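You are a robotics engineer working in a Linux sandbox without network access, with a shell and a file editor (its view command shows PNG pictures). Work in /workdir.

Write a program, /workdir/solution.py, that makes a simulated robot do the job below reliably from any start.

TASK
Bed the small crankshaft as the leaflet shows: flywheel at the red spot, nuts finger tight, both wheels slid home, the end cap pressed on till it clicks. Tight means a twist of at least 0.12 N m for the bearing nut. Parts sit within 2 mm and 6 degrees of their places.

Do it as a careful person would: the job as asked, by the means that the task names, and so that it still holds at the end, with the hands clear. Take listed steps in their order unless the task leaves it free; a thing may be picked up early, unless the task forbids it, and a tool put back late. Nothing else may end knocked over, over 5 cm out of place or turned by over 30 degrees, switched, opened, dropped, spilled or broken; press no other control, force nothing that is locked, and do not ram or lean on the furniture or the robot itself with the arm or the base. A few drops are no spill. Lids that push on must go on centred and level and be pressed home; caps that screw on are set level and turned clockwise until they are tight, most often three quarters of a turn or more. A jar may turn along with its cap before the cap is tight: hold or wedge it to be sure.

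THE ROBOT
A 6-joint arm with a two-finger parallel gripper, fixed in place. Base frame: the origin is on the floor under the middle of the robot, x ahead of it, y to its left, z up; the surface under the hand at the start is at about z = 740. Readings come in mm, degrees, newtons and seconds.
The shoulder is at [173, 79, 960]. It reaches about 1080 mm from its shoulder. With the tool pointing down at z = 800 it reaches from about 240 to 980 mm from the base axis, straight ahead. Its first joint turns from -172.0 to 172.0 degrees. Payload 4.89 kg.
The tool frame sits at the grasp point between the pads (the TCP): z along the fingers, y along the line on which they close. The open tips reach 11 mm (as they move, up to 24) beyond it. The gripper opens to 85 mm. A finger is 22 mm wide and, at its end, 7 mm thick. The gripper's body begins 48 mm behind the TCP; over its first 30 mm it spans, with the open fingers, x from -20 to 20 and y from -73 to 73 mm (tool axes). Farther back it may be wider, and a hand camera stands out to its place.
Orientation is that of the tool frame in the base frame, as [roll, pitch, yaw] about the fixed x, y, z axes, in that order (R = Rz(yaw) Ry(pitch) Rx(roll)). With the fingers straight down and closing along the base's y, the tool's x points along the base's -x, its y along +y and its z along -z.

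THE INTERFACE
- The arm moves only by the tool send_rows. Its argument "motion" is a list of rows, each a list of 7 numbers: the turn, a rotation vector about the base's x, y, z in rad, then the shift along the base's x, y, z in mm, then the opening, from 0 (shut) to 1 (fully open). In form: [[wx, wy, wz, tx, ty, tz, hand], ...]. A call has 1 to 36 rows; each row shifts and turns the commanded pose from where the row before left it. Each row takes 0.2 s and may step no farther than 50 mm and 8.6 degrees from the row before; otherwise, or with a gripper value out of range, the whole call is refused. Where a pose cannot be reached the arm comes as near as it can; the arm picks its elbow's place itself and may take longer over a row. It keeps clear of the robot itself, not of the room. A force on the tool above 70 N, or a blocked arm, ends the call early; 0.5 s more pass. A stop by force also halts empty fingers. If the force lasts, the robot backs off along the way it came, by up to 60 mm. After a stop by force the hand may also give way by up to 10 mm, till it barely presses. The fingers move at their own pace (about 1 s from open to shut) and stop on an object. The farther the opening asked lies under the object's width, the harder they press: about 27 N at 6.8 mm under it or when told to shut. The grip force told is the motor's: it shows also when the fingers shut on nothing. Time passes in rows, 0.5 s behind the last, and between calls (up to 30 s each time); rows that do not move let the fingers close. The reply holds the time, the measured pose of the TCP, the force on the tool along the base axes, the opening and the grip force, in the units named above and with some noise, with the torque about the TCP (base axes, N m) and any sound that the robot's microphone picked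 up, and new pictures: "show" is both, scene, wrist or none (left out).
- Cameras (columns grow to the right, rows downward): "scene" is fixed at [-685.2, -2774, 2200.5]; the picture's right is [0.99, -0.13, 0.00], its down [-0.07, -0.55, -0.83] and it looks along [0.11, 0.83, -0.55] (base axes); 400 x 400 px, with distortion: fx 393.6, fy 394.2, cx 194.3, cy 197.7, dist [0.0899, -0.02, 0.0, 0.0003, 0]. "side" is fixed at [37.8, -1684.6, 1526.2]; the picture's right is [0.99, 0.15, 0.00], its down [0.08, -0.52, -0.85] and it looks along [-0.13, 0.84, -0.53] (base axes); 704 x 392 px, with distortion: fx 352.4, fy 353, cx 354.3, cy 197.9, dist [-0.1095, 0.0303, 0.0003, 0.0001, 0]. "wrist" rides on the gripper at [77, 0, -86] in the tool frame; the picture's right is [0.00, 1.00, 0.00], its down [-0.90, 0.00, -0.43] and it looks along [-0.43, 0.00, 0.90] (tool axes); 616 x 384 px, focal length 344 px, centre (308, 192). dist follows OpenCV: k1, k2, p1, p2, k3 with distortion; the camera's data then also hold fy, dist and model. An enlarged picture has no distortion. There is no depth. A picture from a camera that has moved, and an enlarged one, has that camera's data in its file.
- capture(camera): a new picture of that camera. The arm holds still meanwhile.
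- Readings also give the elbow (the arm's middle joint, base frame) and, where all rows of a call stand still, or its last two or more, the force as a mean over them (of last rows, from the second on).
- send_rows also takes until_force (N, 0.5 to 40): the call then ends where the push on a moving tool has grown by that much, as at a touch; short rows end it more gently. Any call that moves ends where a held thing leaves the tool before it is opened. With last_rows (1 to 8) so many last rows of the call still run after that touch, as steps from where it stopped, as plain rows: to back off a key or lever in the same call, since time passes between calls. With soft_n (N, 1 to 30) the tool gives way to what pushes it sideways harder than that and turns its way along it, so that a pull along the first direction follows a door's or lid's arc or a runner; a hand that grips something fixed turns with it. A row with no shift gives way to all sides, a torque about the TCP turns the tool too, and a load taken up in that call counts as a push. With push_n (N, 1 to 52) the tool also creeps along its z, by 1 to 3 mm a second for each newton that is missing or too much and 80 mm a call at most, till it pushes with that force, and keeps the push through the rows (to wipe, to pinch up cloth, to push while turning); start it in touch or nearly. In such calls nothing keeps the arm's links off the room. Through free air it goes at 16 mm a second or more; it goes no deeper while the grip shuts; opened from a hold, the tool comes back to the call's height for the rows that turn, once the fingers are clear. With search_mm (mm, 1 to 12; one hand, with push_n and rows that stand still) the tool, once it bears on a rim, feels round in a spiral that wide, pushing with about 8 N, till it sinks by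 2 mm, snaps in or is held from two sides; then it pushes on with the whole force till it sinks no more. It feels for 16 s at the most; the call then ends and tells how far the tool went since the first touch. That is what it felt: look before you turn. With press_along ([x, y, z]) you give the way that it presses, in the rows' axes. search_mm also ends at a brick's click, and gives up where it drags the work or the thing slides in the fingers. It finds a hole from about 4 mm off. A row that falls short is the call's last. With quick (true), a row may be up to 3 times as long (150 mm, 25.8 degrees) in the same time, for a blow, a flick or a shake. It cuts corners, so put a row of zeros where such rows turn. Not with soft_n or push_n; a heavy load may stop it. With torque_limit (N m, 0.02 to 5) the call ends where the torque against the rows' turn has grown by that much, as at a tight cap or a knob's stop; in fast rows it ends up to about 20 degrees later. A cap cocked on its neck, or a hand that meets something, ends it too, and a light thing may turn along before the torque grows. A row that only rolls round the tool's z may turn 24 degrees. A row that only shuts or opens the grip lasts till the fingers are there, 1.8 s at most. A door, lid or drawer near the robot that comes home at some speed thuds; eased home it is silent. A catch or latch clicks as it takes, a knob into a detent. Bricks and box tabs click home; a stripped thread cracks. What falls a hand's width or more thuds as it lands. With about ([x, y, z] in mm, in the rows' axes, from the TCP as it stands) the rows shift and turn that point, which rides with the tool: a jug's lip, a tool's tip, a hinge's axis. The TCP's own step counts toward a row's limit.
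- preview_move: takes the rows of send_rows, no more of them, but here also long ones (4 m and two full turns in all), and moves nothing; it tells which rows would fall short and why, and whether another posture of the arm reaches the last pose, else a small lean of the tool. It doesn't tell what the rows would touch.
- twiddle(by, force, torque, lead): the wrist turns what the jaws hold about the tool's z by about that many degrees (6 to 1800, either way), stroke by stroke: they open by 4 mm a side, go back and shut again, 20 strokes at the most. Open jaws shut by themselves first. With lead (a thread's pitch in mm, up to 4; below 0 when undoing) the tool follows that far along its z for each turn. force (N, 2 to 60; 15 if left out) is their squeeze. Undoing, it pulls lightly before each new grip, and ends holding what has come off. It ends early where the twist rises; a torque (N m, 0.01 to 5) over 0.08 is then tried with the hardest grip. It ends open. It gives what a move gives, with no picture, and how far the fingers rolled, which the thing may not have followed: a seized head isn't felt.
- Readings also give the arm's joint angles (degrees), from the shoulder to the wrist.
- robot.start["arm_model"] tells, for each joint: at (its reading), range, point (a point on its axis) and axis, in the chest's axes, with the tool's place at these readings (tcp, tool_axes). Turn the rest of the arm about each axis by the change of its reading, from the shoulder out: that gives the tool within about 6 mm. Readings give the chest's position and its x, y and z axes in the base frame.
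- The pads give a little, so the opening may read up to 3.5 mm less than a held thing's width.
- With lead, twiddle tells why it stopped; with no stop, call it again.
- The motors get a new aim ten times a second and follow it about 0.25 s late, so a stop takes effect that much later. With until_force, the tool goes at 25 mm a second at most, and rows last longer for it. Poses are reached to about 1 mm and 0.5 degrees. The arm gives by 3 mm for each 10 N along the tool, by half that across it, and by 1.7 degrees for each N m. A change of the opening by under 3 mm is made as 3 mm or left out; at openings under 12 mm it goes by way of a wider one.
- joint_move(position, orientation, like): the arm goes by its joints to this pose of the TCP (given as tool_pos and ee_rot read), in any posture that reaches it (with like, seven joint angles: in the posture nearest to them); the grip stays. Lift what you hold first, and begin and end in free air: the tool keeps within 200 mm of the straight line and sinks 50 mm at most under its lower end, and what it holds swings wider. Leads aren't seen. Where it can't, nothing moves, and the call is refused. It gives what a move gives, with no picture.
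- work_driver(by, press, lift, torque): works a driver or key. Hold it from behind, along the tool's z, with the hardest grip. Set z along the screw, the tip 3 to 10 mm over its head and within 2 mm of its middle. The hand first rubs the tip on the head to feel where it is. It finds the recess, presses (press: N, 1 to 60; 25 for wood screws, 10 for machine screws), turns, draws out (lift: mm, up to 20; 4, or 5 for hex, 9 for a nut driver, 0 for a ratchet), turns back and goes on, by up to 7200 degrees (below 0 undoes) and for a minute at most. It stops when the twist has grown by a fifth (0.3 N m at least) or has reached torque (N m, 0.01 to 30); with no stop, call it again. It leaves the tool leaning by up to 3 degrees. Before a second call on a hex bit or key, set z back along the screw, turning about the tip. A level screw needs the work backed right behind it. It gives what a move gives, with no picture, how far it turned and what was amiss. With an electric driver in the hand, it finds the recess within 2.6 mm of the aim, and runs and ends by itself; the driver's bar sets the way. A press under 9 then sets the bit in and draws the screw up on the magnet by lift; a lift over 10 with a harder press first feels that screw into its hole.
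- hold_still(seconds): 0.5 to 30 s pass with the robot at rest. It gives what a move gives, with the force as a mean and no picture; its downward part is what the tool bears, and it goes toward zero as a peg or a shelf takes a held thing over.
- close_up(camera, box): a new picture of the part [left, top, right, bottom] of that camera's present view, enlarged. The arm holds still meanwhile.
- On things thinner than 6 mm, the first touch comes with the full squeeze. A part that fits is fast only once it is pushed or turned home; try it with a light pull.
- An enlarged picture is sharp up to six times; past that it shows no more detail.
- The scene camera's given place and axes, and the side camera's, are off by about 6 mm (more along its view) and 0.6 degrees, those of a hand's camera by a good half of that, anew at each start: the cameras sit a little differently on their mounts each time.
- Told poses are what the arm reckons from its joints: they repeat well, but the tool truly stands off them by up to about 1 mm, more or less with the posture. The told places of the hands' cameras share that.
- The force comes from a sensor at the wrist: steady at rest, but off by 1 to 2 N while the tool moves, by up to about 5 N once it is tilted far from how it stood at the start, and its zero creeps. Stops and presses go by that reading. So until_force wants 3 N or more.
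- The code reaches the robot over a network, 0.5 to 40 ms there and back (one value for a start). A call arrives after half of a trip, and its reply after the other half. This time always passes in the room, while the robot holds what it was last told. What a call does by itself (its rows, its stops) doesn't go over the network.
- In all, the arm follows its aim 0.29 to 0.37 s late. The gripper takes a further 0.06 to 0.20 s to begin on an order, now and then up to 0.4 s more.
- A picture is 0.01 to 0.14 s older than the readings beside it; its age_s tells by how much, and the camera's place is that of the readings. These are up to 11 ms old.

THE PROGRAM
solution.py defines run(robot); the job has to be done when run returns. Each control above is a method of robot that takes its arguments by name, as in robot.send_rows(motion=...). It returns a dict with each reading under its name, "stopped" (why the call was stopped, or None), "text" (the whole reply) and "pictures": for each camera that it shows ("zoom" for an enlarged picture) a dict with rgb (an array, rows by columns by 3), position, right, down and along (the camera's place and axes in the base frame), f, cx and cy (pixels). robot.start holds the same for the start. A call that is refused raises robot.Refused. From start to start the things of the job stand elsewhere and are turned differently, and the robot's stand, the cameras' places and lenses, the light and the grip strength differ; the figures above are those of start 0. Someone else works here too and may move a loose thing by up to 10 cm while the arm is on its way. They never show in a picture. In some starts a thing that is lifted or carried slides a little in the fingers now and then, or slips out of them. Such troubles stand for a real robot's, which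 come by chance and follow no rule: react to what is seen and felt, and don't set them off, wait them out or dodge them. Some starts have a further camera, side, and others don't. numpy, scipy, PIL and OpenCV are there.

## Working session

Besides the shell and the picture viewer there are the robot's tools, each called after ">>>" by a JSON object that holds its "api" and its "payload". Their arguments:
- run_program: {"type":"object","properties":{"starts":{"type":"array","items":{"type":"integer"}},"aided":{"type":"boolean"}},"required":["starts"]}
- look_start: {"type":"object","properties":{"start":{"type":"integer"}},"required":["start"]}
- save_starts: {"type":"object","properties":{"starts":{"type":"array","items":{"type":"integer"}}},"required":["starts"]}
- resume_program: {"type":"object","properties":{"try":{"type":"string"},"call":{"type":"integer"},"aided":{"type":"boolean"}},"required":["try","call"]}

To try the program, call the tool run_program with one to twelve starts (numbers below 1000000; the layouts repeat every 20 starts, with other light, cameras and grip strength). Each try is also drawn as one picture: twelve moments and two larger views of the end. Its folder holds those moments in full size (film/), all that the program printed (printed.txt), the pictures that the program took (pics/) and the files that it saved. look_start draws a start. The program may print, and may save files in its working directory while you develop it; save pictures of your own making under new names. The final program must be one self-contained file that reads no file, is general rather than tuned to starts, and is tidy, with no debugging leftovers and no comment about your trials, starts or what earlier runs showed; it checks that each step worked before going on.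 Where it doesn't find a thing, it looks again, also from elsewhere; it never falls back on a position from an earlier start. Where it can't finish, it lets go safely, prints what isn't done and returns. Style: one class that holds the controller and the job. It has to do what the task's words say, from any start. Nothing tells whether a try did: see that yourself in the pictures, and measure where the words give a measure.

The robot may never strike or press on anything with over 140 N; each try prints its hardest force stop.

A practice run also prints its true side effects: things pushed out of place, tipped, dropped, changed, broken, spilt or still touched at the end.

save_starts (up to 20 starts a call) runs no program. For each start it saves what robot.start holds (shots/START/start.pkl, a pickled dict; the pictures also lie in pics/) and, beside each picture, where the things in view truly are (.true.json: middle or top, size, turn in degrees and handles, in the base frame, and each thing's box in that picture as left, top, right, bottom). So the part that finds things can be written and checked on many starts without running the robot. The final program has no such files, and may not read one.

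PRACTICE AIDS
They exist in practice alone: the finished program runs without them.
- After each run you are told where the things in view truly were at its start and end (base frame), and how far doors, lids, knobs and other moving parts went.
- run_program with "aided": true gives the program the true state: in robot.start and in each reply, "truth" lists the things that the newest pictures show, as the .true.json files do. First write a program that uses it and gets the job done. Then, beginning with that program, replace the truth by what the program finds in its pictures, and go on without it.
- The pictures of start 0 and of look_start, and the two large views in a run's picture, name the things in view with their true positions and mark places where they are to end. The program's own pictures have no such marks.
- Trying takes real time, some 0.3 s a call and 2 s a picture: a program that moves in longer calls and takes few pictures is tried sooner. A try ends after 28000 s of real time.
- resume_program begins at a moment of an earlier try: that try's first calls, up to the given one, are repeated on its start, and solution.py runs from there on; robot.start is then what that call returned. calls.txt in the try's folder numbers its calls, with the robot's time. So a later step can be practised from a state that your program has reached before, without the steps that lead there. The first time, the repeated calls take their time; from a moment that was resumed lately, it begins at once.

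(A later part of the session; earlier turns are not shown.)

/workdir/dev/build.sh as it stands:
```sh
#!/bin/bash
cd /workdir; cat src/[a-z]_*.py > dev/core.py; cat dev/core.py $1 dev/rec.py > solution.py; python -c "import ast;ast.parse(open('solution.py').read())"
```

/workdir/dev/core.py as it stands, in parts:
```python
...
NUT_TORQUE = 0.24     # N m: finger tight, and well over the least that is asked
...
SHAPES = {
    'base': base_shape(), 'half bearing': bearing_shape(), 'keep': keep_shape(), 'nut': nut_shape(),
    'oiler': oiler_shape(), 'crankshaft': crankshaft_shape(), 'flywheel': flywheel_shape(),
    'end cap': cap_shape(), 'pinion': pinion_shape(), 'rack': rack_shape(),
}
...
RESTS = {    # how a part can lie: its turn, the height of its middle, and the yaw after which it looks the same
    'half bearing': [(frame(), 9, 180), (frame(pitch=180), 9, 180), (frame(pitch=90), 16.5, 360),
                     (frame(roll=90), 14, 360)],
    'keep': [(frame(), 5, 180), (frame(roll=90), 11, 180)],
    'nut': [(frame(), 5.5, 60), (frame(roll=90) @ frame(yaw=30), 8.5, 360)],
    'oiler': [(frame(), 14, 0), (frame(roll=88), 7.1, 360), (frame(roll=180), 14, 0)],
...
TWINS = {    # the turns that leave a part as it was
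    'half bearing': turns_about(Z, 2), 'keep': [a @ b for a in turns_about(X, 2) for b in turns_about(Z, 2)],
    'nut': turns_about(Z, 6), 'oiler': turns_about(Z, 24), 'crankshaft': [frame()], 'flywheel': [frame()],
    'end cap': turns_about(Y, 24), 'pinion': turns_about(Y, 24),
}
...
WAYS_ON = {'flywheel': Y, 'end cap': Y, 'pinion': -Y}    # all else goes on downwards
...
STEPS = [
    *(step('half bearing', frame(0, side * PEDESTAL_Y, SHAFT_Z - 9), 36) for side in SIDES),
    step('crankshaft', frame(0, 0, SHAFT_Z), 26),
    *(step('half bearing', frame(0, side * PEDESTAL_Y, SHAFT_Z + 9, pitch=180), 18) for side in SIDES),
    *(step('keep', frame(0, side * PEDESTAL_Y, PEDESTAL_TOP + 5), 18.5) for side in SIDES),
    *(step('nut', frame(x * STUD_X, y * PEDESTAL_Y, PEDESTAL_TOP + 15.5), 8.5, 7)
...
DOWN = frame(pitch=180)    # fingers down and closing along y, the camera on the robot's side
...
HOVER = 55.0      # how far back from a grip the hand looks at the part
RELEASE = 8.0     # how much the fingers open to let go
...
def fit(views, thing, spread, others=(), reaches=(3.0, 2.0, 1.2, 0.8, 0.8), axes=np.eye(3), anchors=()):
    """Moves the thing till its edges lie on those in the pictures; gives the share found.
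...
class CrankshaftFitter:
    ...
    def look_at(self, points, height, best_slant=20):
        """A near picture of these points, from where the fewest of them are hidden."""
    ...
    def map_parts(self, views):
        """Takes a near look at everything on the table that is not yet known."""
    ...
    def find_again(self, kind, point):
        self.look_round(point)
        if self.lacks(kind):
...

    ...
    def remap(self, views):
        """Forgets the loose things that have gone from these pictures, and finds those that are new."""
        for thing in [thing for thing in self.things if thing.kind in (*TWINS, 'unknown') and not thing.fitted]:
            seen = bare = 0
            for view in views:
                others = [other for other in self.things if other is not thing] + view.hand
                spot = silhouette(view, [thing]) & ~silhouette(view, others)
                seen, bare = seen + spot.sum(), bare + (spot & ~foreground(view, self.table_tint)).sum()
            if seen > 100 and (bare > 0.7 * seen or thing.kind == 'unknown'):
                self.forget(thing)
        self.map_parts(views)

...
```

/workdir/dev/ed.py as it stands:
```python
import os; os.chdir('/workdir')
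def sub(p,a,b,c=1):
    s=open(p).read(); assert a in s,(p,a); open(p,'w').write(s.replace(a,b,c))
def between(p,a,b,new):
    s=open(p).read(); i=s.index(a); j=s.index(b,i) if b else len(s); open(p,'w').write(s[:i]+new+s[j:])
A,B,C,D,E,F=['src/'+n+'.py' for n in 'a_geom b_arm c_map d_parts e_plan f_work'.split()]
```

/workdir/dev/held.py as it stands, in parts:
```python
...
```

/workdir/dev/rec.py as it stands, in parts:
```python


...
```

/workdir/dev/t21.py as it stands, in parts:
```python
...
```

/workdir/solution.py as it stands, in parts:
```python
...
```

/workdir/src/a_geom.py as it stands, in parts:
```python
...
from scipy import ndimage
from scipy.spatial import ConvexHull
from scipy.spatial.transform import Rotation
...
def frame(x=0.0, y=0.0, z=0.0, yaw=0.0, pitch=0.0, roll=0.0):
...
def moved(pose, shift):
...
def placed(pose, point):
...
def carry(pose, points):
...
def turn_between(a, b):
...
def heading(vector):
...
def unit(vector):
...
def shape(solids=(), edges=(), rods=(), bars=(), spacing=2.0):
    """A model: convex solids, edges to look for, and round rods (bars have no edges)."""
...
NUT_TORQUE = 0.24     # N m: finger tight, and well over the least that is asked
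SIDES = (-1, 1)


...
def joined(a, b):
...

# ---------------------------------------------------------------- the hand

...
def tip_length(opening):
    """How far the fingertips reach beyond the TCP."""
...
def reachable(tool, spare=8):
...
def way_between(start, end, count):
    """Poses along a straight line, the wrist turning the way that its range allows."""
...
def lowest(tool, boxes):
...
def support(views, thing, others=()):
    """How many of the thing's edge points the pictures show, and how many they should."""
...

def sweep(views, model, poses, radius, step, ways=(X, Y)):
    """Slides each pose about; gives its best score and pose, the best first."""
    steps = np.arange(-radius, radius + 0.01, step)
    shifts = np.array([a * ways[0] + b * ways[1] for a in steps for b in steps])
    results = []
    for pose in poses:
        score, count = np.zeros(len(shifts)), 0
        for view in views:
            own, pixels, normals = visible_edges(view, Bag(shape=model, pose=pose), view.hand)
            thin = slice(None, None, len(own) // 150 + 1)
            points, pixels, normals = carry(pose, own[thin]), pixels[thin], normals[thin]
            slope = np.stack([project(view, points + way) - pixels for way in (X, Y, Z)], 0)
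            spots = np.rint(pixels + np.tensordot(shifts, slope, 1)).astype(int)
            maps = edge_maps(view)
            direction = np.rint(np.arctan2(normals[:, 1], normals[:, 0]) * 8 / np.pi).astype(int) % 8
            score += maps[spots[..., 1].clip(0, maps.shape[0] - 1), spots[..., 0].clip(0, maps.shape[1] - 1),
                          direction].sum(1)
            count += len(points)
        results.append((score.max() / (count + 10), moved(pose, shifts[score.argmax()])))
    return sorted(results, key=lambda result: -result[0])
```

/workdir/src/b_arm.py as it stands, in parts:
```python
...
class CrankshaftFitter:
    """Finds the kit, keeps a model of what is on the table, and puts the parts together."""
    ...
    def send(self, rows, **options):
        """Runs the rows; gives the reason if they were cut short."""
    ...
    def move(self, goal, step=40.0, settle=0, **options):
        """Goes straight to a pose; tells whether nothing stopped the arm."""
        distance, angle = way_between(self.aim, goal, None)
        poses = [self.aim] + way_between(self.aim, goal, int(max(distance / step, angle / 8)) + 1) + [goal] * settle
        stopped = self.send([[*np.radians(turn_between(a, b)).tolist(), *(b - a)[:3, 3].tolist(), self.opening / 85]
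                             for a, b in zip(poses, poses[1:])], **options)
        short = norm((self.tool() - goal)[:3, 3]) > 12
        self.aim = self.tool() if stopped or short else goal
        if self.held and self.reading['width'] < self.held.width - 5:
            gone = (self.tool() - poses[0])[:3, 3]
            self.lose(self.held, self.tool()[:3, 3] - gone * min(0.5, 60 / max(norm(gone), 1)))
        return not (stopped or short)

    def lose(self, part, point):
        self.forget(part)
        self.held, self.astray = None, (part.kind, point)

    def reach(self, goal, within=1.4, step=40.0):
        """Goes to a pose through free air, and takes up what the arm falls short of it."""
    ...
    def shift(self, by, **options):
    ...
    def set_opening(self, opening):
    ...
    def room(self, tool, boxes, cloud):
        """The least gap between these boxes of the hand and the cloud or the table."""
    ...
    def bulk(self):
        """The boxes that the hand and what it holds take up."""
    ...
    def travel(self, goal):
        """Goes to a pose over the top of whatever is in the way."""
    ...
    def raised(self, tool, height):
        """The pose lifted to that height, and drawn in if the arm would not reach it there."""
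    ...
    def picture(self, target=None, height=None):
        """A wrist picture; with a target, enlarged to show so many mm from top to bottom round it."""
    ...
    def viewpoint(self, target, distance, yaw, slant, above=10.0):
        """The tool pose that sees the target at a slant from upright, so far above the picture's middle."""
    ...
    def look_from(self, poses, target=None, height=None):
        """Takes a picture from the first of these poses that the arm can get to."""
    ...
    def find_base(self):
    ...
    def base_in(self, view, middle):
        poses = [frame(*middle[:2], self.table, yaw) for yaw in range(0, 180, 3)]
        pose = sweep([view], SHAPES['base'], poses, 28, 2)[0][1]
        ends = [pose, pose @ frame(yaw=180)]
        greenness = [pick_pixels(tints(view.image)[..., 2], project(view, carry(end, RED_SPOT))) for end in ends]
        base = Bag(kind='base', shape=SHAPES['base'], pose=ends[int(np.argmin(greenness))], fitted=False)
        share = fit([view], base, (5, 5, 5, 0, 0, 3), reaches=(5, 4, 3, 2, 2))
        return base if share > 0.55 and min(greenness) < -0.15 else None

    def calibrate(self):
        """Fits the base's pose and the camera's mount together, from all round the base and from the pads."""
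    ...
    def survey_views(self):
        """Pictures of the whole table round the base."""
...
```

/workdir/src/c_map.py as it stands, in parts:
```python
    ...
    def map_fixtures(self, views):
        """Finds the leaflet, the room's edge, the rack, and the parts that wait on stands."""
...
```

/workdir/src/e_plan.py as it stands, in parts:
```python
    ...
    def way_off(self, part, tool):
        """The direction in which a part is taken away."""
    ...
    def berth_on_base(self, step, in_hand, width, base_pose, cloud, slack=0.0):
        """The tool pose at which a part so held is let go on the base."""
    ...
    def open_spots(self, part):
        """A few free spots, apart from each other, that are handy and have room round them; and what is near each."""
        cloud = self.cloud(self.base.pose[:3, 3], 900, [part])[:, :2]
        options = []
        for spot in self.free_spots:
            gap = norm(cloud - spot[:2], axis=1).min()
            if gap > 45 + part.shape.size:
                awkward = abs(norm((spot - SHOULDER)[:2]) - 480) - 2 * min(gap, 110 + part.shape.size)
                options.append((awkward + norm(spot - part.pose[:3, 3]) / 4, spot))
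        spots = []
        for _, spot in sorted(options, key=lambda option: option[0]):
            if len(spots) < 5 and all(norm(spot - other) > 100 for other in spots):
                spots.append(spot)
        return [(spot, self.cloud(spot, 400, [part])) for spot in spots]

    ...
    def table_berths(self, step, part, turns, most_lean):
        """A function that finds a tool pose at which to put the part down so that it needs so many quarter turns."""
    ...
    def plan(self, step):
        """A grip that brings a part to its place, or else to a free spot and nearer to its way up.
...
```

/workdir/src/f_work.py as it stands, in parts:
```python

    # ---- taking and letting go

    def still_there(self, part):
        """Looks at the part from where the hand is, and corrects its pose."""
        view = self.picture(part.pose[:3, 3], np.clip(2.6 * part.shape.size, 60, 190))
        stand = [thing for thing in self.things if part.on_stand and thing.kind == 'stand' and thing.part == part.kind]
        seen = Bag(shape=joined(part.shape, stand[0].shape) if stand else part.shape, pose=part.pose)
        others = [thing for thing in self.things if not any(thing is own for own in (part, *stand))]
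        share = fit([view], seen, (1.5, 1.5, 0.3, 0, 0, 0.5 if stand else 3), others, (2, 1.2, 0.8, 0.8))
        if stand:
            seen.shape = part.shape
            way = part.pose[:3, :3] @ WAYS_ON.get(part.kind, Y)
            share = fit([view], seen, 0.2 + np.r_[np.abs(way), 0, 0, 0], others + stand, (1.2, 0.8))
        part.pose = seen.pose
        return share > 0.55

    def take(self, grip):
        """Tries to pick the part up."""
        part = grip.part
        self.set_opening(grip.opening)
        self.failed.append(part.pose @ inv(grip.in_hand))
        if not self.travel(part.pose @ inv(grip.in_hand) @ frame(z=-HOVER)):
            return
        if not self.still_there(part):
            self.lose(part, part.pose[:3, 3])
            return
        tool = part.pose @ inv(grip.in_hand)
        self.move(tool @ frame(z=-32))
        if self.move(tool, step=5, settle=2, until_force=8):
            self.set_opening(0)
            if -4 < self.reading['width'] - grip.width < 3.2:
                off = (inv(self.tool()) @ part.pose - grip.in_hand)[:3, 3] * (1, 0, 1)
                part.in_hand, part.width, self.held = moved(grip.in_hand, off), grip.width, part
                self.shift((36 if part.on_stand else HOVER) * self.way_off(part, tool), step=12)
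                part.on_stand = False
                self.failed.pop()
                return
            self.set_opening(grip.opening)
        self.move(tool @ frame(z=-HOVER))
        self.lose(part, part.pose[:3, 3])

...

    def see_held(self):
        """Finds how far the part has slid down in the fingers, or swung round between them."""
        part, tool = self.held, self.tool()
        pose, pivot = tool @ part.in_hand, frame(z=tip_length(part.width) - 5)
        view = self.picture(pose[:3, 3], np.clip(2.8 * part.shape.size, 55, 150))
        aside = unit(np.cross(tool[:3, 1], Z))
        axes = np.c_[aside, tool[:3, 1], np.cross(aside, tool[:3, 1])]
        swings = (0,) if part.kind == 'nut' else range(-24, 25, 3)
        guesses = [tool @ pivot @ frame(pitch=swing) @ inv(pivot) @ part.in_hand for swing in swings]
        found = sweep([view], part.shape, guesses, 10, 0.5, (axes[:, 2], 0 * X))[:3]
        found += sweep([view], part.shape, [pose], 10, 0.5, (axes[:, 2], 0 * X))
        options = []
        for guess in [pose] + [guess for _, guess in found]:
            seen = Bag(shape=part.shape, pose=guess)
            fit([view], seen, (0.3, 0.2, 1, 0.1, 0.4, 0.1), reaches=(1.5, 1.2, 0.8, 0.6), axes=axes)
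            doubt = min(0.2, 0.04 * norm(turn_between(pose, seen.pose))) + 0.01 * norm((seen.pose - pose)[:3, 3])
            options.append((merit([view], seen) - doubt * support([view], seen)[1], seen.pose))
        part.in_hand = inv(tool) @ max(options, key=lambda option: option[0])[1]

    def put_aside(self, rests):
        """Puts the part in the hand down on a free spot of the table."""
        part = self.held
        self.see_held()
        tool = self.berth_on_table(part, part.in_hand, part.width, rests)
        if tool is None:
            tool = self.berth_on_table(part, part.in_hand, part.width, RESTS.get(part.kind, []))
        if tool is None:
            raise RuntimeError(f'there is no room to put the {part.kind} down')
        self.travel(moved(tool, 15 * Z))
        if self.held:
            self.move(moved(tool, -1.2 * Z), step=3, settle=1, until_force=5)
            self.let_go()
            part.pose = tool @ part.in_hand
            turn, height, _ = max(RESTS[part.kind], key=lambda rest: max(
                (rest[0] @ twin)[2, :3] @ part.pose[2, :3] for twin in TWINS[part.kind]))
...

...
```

```bash
cd /workdir && python - <<'E'
exec(open('dev/ed.py').read())
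s=open(F).read(); i=s.index("    def see_held"); j=s.index("    def put_aside")
open(F,'w').write('''
    # ---- taking and letting go

    def still_there(self, part):
        """Looks for the part from where the hand is, and corrects its pose."""
        view = self.picture(part.pose[:3, 3], np.clip(2.6 * part.shape.size, 70, 190))
        others = [thing for thing in self.things if thing is not part]
        if part.stand:
            both = Bag(shape=joined(part.shape, part.stand.shape), pose=part.pose)
            fit([view], both, (1.5, 1.5, 0.3, 0, 0, 0.5), [thing for thing in others if thing is not part.stand],
                (2, 1.2, 0.8, 0.8))
            along = np.abs(both.pose[:3, 1])
            seen = best_fit([view], part.shape, [both.pose], 0.2 + np.r_[along, 0, 0, 0], others, (1.2, 0.8))
        else:
            turned = [placed(frame(yaw=yaw) @ part.pose, part.pose[:3, 3]) for yaw in range(-16, 17, 4)]
            guesses = [part.pose] + [pose for _, pose in sweep([view], part.shape, turned, 12, 1)[:2]]
            seen = best_fit([view], part.shape, guesses, (1.5, 1.5, 0.3, 0, 0, 3), others)
        if seen.share > 0.55:
            part.pose = seen.pose
        return seen.share > 0.55

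    def take(self, grip):
        """Tries to pick the part up."""
        part, planned = grip.part, grip.part.pose @ inv(grip.in_hand)
        self.set_opening(grip.opening)
        self.failed.append(planned)
        if not self.travel(planned @ frame(z=-HOVER)):
            return
        if not self.still_there(part):
            self.lose(part, part.pose[:3, 3])
            return
        tool = part.pose @ inv(grip.in_hand)
        if norm(way_between(planned, tool, None)) > 4:
            self.failed.pop()
            return
        self.reach(tool @ frame(z=-32), 0.8)
        if self.move(tool, step=5, settle=2, until_force=8):
            self.set_opening(0)
            if -4 < self.reading['width'] - grip.width < 3.2:
                off = (inv(self.tool()) @ part.pose - grip.in_hand)[:3, 3] * (1, 0, 1)
                part.in_hand, part.width, self.held = moved(grip.in_hand, off), grip.width, part
                self.shift((HOVER if part.way_off is None else 36) * self.way_off(part, tool), step=12)
                part.stand = part.way_off = None
                self.failed.pop()
                return
            self.set_opening(grip.opening)
        self.move(tool @ frame(z=-HOVER))
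        if not self.still_there(part):
            self.lose(part, part.pose[:3, 3])

    def let_go(self, way=-Z):
        """Takes the push along that way off the part, opens, and draws the hand back."""
        part, self.held = self.held, None
        pushed = (self.aim - self.tool())[:3, 3] @ way
        if pushed > 1:
            self.shift(-pushed * way, settle=1)
        part.pose = self.tool() @ part.in_hand
        self.set_opening(part.width + RELEASE)
        self.move(self.aim @ frame(z=-45), step=15)

    def see_held(self):
        """Finds how far the part has slid down in the fingers, or swung round between them."""
        part, tool = self.held, self.tool()
        pose, pivot = tool @ part.in_hand, frame(z=tip_length(part.width) - 5)
        view = self.picture(pose[:3, 3], np.clip(2.8 * part.shape.size, 55, 150))
        aside = unit(np.cross(tool[:3, 1], Z))
        down = np.cross(aside, tool[:3, 1])
        swings = (0,) if part.kind == 'nut' else range(-30, 31, 3)
        swung = [tool @ pivot @ frame(pitch=swing) @ inv(pivot) @ part.in_hand for swing in swings]
        guesses = (sweep([view], part.shape, swung, 10, 0.5, (down, 0 * X))[:3]
                   + sweep([view], part.shape, [pose], 10, 0.5, (down, 0 * X))
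                   + sweep([view], part.shape, swung, 8, 1, (down, aside))[:2])
        options = []
        for guess in [pose] + [guess for _, guess in guesses]:
            seen = best_fit([view], part.shape, [guess], (0.3, 0.2, 1, 0.1, 0.4, 0.1), (), (1.5, 1.2, 0.8, 0.6),
                            np.c_[aside, tool[:3, 1], down])
            slide = (seen.pose - pose)[:3, 3]
            doubt = (min(0.09, 0.02 * norm(turn_between(pose, seen.pose))) + min(0.12, 0.04 * abs(slide @ aside))
                     + 0.005 * norm(slide))
            options.append((seen.share - doubt, seen.pose))
        part.in_hand = inv(tool) @ max(options, key=lambda option: option[0])[1]

    def put_aside(self, berth_for):
        """Puts the part in the hand down on a free spot, at the tool pose that berth_for gives."""
        part = self.held
        self.travel(self.raised(self.aim, self.table + 120))
        if not self.held:
            return
        self.see_held()
        tool = berth_for(part.in_hand, part.width, slack=1)
        if tool is None or not self.travel(moved(tool, 15 * Z)):
            self.set_down()
        elif self.held:
            self.move(moved(tool, -1.2 * Z), step=3, settle=1, until_force=5)
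            if self.held:
                self.let_go()
                part.pose = at_rest(part.kind, tool @ part.in_hand, self.table)

    def set_down(self):
        """Lowers whatever is in the hand onto a free spot, just as it hangs, and lets it go."""
        part = self.held
        for spot, cloud in self.open_spots(part) if part else ():
            tool = moved(self.aim, spot - carry(self.aim, part.in_hand[:3, 3]))
            tool = moved(tool, Z * (self.table + 12 - lowest(tool, self.bulk())))
            if reachable(tool) and self.room(tool, self.bulk(), cloud) > 5 and self.travel(tool) and self.held:
                self.shift(-25 * Z, step=2.5, settle=1, until_force=5)
                if self.held:
                    self.let_go()
                    self.lose(part, spot)
            if not self.held:
                return

    def fetch(self, step):
        """Gets a part for the step into the hand, held so that it can go to its place."""
        for _ in range(20):
            if self.astray:
                astray, self.astray = self.astray, None
                self.find_again(*astray)
            grip, berth_for = self.plan(step)
            if grip is None:
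                break
            self.take(grip)
            if self.held and berth_for:
                self.put_aside(berth_for)
            if self.held:
                return
        raise RuntimeError(f'no {step.kind} could be picked up')

    # ---- putting on

    def way_on(self, step):
        return self.base.pose[:3, :3] @ step.way

    def base_in_view(self, view):
        """The base's pose as this picture shows it, which takes up the arm's error hereabouts."""
        others = [thing for thing in self.things if thing.fitted]
        others += [Bag(shape=self.held.shape, pose=view.tool @ self.held.in_hand)] if self.held else []
        seen = best_fit([view], self.base.shape, [self.base.pose], (0.6, 0.6, 0.4, 0, 0, 0.1), others)
        return seen.pose if seen.share > 0.5 else self.base.pose

    def offer(self, step):
        """Brings the part before its place and looks; gives the tool pose at which it is on, if there is one."""
        part, place = self.held, carry(self.base.pose, step.place[:3, 3])
        cloud = self.cloud(place, 400)
        tool = self.berth_on_base(step, part.in_hand, part.width, self.base.pose, cloud, slack=1)
        if tool is None or not self.travel(moved(tool, -(step.entry - step.early + 16) * self.way_on(step))):
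            return None
        if not self.held:
            return None
        self.see_held()
        base_pose = self.base_in_view(self.picture(place, 150))
        cloud = carry(base_pose @ inv(self.base.pose), cloud)
        return self.berth_on_base(step, part.in_hand, part.width, base_pose, cloud, slack=1)

    def slide_on(self, step, tool):
        """Brings the part to the tool pose along the step's way, and feels about where it catches."""
        way, entry = self.way_on(step), step.entry - step.early
        self.reach(moved(tool, -(entry + 3) * way), 0.3, 10)
        for attempt in range(5):
            short = (tool - self.tool())[:3, 3] @ way
            if not self.held or attempt and short < (1.5 if step.kind == 'pinion' else 3.5):
                return bool(self.held)
            if attempt in (1, 3):
                self.send([[0.0] * 6 + [self.opening / 85]] * 5, push_n=10 + 4 * attempt, press_along=way.tolist(),
                          search_mm=3)
                self.aim = self.tool()
                self.mind_the_grip(self.aim)
            elif attempt < 4:
                self.shift((short + (1.5 if step.early else 5)) * way, step=2.5, settle=2, until_force=10)
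        self.move(moved(tool, -(entry + 16) * way), step=5)
        return False

    def tighten(self):
        """Runs the nut down its stud; tells whether it got finger tight."""
        self.held = None
        for _ in range(6):
            self.reading = self.robot.twiddle(by=1800, force=15, torque=NUT_TORQUE, lead=NUT_PITCH)
            if self.reading['stopped']:
                break
        tight = 'torque asked' in str(self.reading['stopped'])
        self.aim, self.opening = self.tool(), self.reading['width']
        self.shift(45 * Z, step=15)
        return tight

    def clicked(self):
        return 'snap' in self.heard or 'click' in self.heard

    def press_cap(self, way):
        """Presses the cap on, a little harder each time, till it clicks."""
        for _ in range(16):
            if self.clicked() or -np.array(self.reading['ft_force']) @ way > 50:
                break
            self.shift(2 * way, settle=2)

    def push_home(self, step, force):
        """Pushes a wheel or the cap along the shaft, with a fingertip on either side of the shaft's end."""
        way, half = self.way_on(step), -(SHAPES[step.kind].corners @ step.way).min()
        self.set_opening({'flywheel': 16, 'pinion': 14, 'end cap': 4}[step.kind])
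        tool = frame(*step.place[:3, 3] - (half + 10.5) * step.way, heading(step.way), -15) @ DOWN
        start = moved(self.base.pose @ tool @ frame(z=5 - tip_length(self.opening)), -17 * way)
        if self.travel(start):
            self.shift((21 + force / 2) * way, step=2.5, settle=2, until_force=force)
            if step.kind == 'end cap':
                self.press_cap(way)
            self.move(start)

    def inspect(self, step, part):
        """Looks at the part on the base, and tells by how much it is short of its place; None if it is not there."""
        upright, way = step.way[2] != 0, self.way_on(step)
        others = [thing for thing in self.things if thing is not part]
        part.pose = self.base.pose @ step.place
        for slant in (45, 15) if upright else (5, 35):
            view = self.look_at(carry(part.pose, part.shape.skin), 120, slant)
            if view:
                place = self.base_in_view(view) @ step.place
                poses = [moved(place, -short * way) @ frame(yaw=yaw) for short in np.arange(-1, step.entry, 1.5)
                         for yaw in (range(0, 60, 6) if step.kind == 'nut' else (0,))]
                seen = best_fit([view], part.shape, [pose for _, pose in sweep([view], part.shape, poses, 0.5, 0.5)[:3]],
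                                np.r_[0.3 + 2 * np.abs(step.way), 1, 1, 3 if upright else 1], others, axes=place)
                if seen.share > 0.55:
                    short = (place - seen.pose)[:3, 3] @ way
                    part.pose = moved(placed(seen.pose, part.pose[:3, 3]), -short * way)
                    return short
        return None

    def seat(self, step):
        """Finishes the step once the part is on, and checks it; tells whether the part is home."""
        part, way, firm = self.held, self.way_on(step), True
        if step.kind == 'nut':
            firm = self.tighten()
        else:
            if step.kind == 'end cap':
                self.press_cap(way)
            self.let_go(way)
        if step.kind == 'flywheel':
            self.push_home(step, 8)
        short = self.inspect(step, part)
        for force in (12, 20, 30) if step.kind in WAYS_ON else ():
            if short is not None and (short > 1.3 or step.kind == 'end cap' and not self.clicked()):
                self.push_home(step, force)
                short = self.inspect(step, part)
        if short is None:
            self.lose(part, part.pose[:3, 3])
        elif step.kind == 'nut' and short < 6 and (short > 2 or not firm):
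            raise RuntimeError('a nut would not run down tight')
        else:
            part.fitted, part.way_off = short < 2, -way
        return part.fitted

    def install(self, step):
        """Fetches a part and puts it in its place; tries again, with a new grip if need be, where that fails."""
        misses = 0
        for _ in range(12):
            if not self.held:
                self.fetch(step)
                misses = 0
            self.heard = ''
            tool = self.offer(step)
            if tool is not None and self.slide_on(step, tool):
                if self.seat(step):
                    return
            elif self.held:
                misses += 1
                if tool is None or misses > 1:
                    self.put_aside(self.table_berths(step, self.held, 0, 62))
        raise RuntimeError(f'the {step.kind} would not go on')

    def work(self):
        self.base = self.find_base()
        self.things.append(self.base)
        if not self.calibrate():
            raise RuntimeError('the base could not be measured')
        views = self.survey_views()
        self.map_fixtures(views)
        self.map_parts(views)
        for step in STEPS:
            self.install(step)
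        self.travel(self.raised(self.aim, self.table + 300))
''')
sub(A,"SIDES = (-1, 1)\n","NUT_PITCH = 1.25\nSIDES = (-1, 1)\n")
sub(A,"def sweep(views",'''def best_fit(views, model, poses, spread, others=(), reaches=(2.0, 1.2, 0.8, 0.8), axes=np.eye(3)):
    """Fits the model from each of the poses; gives the best, with its merit and the share of its edges found."""
    things = [Bag(shape=model, pose=pose) for pose in poses]
    for thing in things:
        fit(views, thing, spread, others, reaches, axes)
        found, sought = support(views, thing, others)
        thing.merit, thing.share = found - 1.3 * (sought - found), found / max(sought, 12)
    return max(things, key=lambda thing: thing.merit)


def sweep(views''')
sub(A,"# ---------------------------------------------------------------- the hand",'''def at_rest(kind, pose, level):
    """The pose in which a part that is let go just so comes to lie on that level."""
    (turn, height, _), twin = max(itertools.product(RESTS[kind], TWINS[kind]),
                                  key=lambda pair: (pose @ pair[1])[2, :3] @ pair[0][0][2, :3])
    return frame(*pose[:2, 3], level + height, heading((pose @ twin @ inv(turn))[:2, 0])) @ turn


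# ---------------------------------------------------------------- the hand''')
between(B,"        if self.held and self.reading['width'] < self.held.width - 5:","    def lose",'''        self.mind_the_grip(poses[0])
        return not (stopped or short)

    def mind_the_grip(self, since):
        """Notes if the part in the hand has slipped out on the way from that pose."""
        if self.held and self.reading['width'] < self.held.width - 5:
            gone = (self.tool() - since)[:3, 3]
            self.lose(self.held, self.tool()[:3, 3] - gone * min(0.5, 60 / max(norm(gone), 1)))

''')
sub(D,"""        for thing in [thing for thing in self.things if thing.kind in (*TWINS, 'unknown') and not thing.fitted]:""",
"""        loose = [thing for thing in self.things if thing.kind in (*TWINS, 'unknown')]
        for thing in [thing for thing in loose if not thing.fitted and not thing.stand]:""")
sub(E,"""        cloud = self.cloud(self.base.pose[:3, 3], 900, [part])[:, :2]
        options = []
        for spot in self.free_spots:
            gap = norm(cloud - spot[:2], axis=1).min()
""","""        tree, options = KDTree(self.cloud(self.base.pose[:3, 3], 900, [part])[:, :2]), []
        for spot in self.free_spots:
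            gap = tree.query(spot[:2])[0]
""")
sub(A,"import ConvexHull","import ConvexHull, KDTree")
sub(B,"base = Bag(kind='base', shape=SHAPES['base'], pose=ends[int(np.argmin(greenness))], fitted=False)","base = Bag(kind='base', shape=SHAPES['base'], pose=ends[int(np.argmin(greenness))], fitted=False, stand=None)")
E
cat > dev/x3.py <<'E'


_log = open('log.txt', 'w')
import warnings; warnings.simplefilter('ignore')
def _show(T): return np.r_[T[:3,3], Rotation.from_matrix(T[:3,:3]).as_euler('xyz', degrees=True)[::-1]].round(1).tolist()
def _L(s, *a): print(f"[{s.robot._n}]", *a, file=_log, flush=True)
def _wrap(name):
    f = getattr(CrankshaftFitter, name)
    def g(s, *a, **k):
        before = s.held.in_hand.copy() if s.held else None
        p0 = a[0].pose.copy() if name == 'still_there' else None
        old = list(s.things); n0 = s.robot._n
        if name in ('install', 'find_again'): _pk.dump({k: v for k, v in s.__dict__.items() if k not in ('robot', 'reading')}, open(f'state{n0}.pk', 'wb'))
        r = f(s, *a, **k)
        B = inv(s.base.pose)
        if name == 'plan': _L(s, '== plan', a[0].kind, r[0] and (_show(B @ r[0].part.pose), 'cost %.1f' % r[0].cost, 'in_hand', _show(r[0].in_hand), r[0].opening), 'ASIDE' if r[1] else '')
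        elif name == 'still_there': _L(s, name, r, _show(inv(p0) @ a[0].pose))
        elif name == 'see_held': _L(s, name, (s.held.in_hand - before)[:3,3].round(1), turn_between(before, s.held.in_hand).round(1), 'w', s.reading['width'])
        elif name == 'base_in_view': _L(s, name, _show(B @ r)[:4])
        elif name == 'slide_on': _L(s, name, r, 'off', (B[:3,:3] @ (s.tool() - a[1])[:3,3]).round(1), 'F', (B[:3,:3] @ s.reading['ft_force']).round(0), 'calls', s.robot._n - n0, str(s.reading['stopped'])[:50])
        elif name == 'inspect': _L(s, name, r if r is None else 'short %.1f' % r, _show(B @ a[1].pose))
        elif name == 'lose': _L(s, '!! lose', a[0].kind, carry(B, a[1]).round(), 'DROP' if before is not None else 'not held')
        elif name in ('remap', 'map_parts', 'search_on'): _L(s, name, [(t.kind[:4], _show(B @ t.pose)) for t in s.things if not any(t is o for o in old)])
        elif name == 'install': pass
        elif name == 'offer': _L(s, name, r is not None and _show(B @ r))
        else: _L(s, name, r, str(s.reading['stopped'] or '')[:40], s.heard[-12:], _show(B @ s.tool())[:3])
        return r
    setattr(CrankshaftFitter, name, g)
for _n in 'install find_again plan still_there take see_held base_in_view offer slide_on tighten push_home press_cap inspect put_aside set_down map_parts search_on drag lose'.split():
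    if hasattr(CrankshaftFitter, _n): _wrap(_n)


def _report(s):
    t = open('log.txt').read()
    print('drops', t.count('DROP'), 'moved', t.count('not held'), 'plans', t.count('== plan'), 'offerF', t.count('offer False'), 'slideF', t.count('slide_on False'))
    _pk.dump((s.mount, [(t.kind, t.pose, None, t.shape.solids) for t in s.things]), open('map.pk', 'wb'))
    if 'truth' in s.robot.start and s.base:
        s.look_from(s.viewpoint(carry(s.base.pose, (0, 0, 60)), 380, heading(s.base.pose[:2, 3]), k) for k in (20, 35, 5))


def run(robot):
    s = CrankshaftFitter(robot)
    try:
        s.work()
    except RuntimeError as trouble:
        print('NOT DONE:', trouble)
    else:
        print('done')
    finally:
        _report(s)
E
bash dev/build.sh dev/x3.py; python -m pyflakes solution.py 2>&1 | head; cd dev; python t21.py | tail -32
```

```text
python3.13: No module named pyflakes
021_start74 268 nut [-0.   0.1 -3. ] [ 0.   0.1 -0. ] 1.0
021_start74 351 nut [ 0.   0.1 -3.6] [ 0. -0.  0.] 0.93
021_start74 384 nut [ 0.1  0.1 -3.6] [ 0.  -0.1  0. ] 0.93
021_start74 426 oiler [-0.5  0.2  1.7] [0.  0.1 0. ] 0.98
021_start75 94 half bearing [-0.2  0.2 -1.5] [-0.  -2.2  0. ] 0.94
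021_start75 116 crankshaft [-0.1  0.1 -1.5] [-0.  0. -0.] 0.98
021_start75 134 half bearing [-0.   0.2 -1.6] [-0.  -0.8  0. ] 0.98
021_start75 190 keep [-0.2  0.1  0.9] [ 0.  -2.5  0. ] 0.97
021_start75 210 keep [0.3 0.  0.8] [-0.  -2.9  0. ] 0.91
021_start75 231 nut [ 0.   0.1 -1.9] [ 0. -0. -0.] 0.98
021_start75 253 nut [-0.1  0.1 -2.4] [ 0.   0.1 -0. ] 1.0
021_start75 413 pinion [-3.9  0.  -1.9] [0.  0.2 0. ] 0.92
021_start78 192 keep [-0.2  0.1 -1.5] [ 0.  -0.1  0. ] 0.91
021_start78 290 nut [0.1 0.1 1.7] [ 0.  -0.1  0. ] 1.0
021_start78 312 nut [ 0.   0.  -1.6] [-0. -0.  0.] 0.98
021_start78 413 oiler [-4.3  0.1  3.6] [-0.  12.1 -0. ] 0.82
021_start78 462 oiler [-1.4 -0.   1.9] [ 0.  3. -0.] 0.92
021_start79 114 crankshaft [-0.3  0.1 -1.9] [-0. -0.  0.] 0.93
021_start79 176 keep [-1.9 -0.   1.1] [-0.  -0.4 -0. ] 0.92
021_start79 284 nut [-0.1  0.  -2.4] [-0.   0.1 -0. ] 0.98
021_start79 306 nut [-0.2 -0.  -1.9] [-0.   0.2 -0. ] 1.0
021_start79 337 nut [-0.1  0.1 -2.6] [ 0.   0.1 -0. ] 1.0
021_start79 359 nut [-0.1  0.  -2.2] [-0.   0.1  0. ] 1.0
half bearing 58 [-0.29  0.06 -0.51 -0.   -0.53  0.01]
crankshaft 12 [-0.05  0.14 -0.72 -0.   -0.05  0.02]
keep 24 [-0.03  0.   -0.45 -0.   -0.5   0.02]
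nut 59 [-0.01  0.07 -1.03  0.    0.01  0.  ]
oiler 28 [-0.26  0.07  0.12  0.   -0.    0.  ]
flywheel 9 [-0.48 -0.    0.03  0.    0.    0.03]
end cap 9 [-0.01  0.05  0.47 -0.   -0.53 -0.  ]
pinion 9 [-3.39  0.05 -1.05  0.    3.03  0.  ]
0.12799838643807632
```

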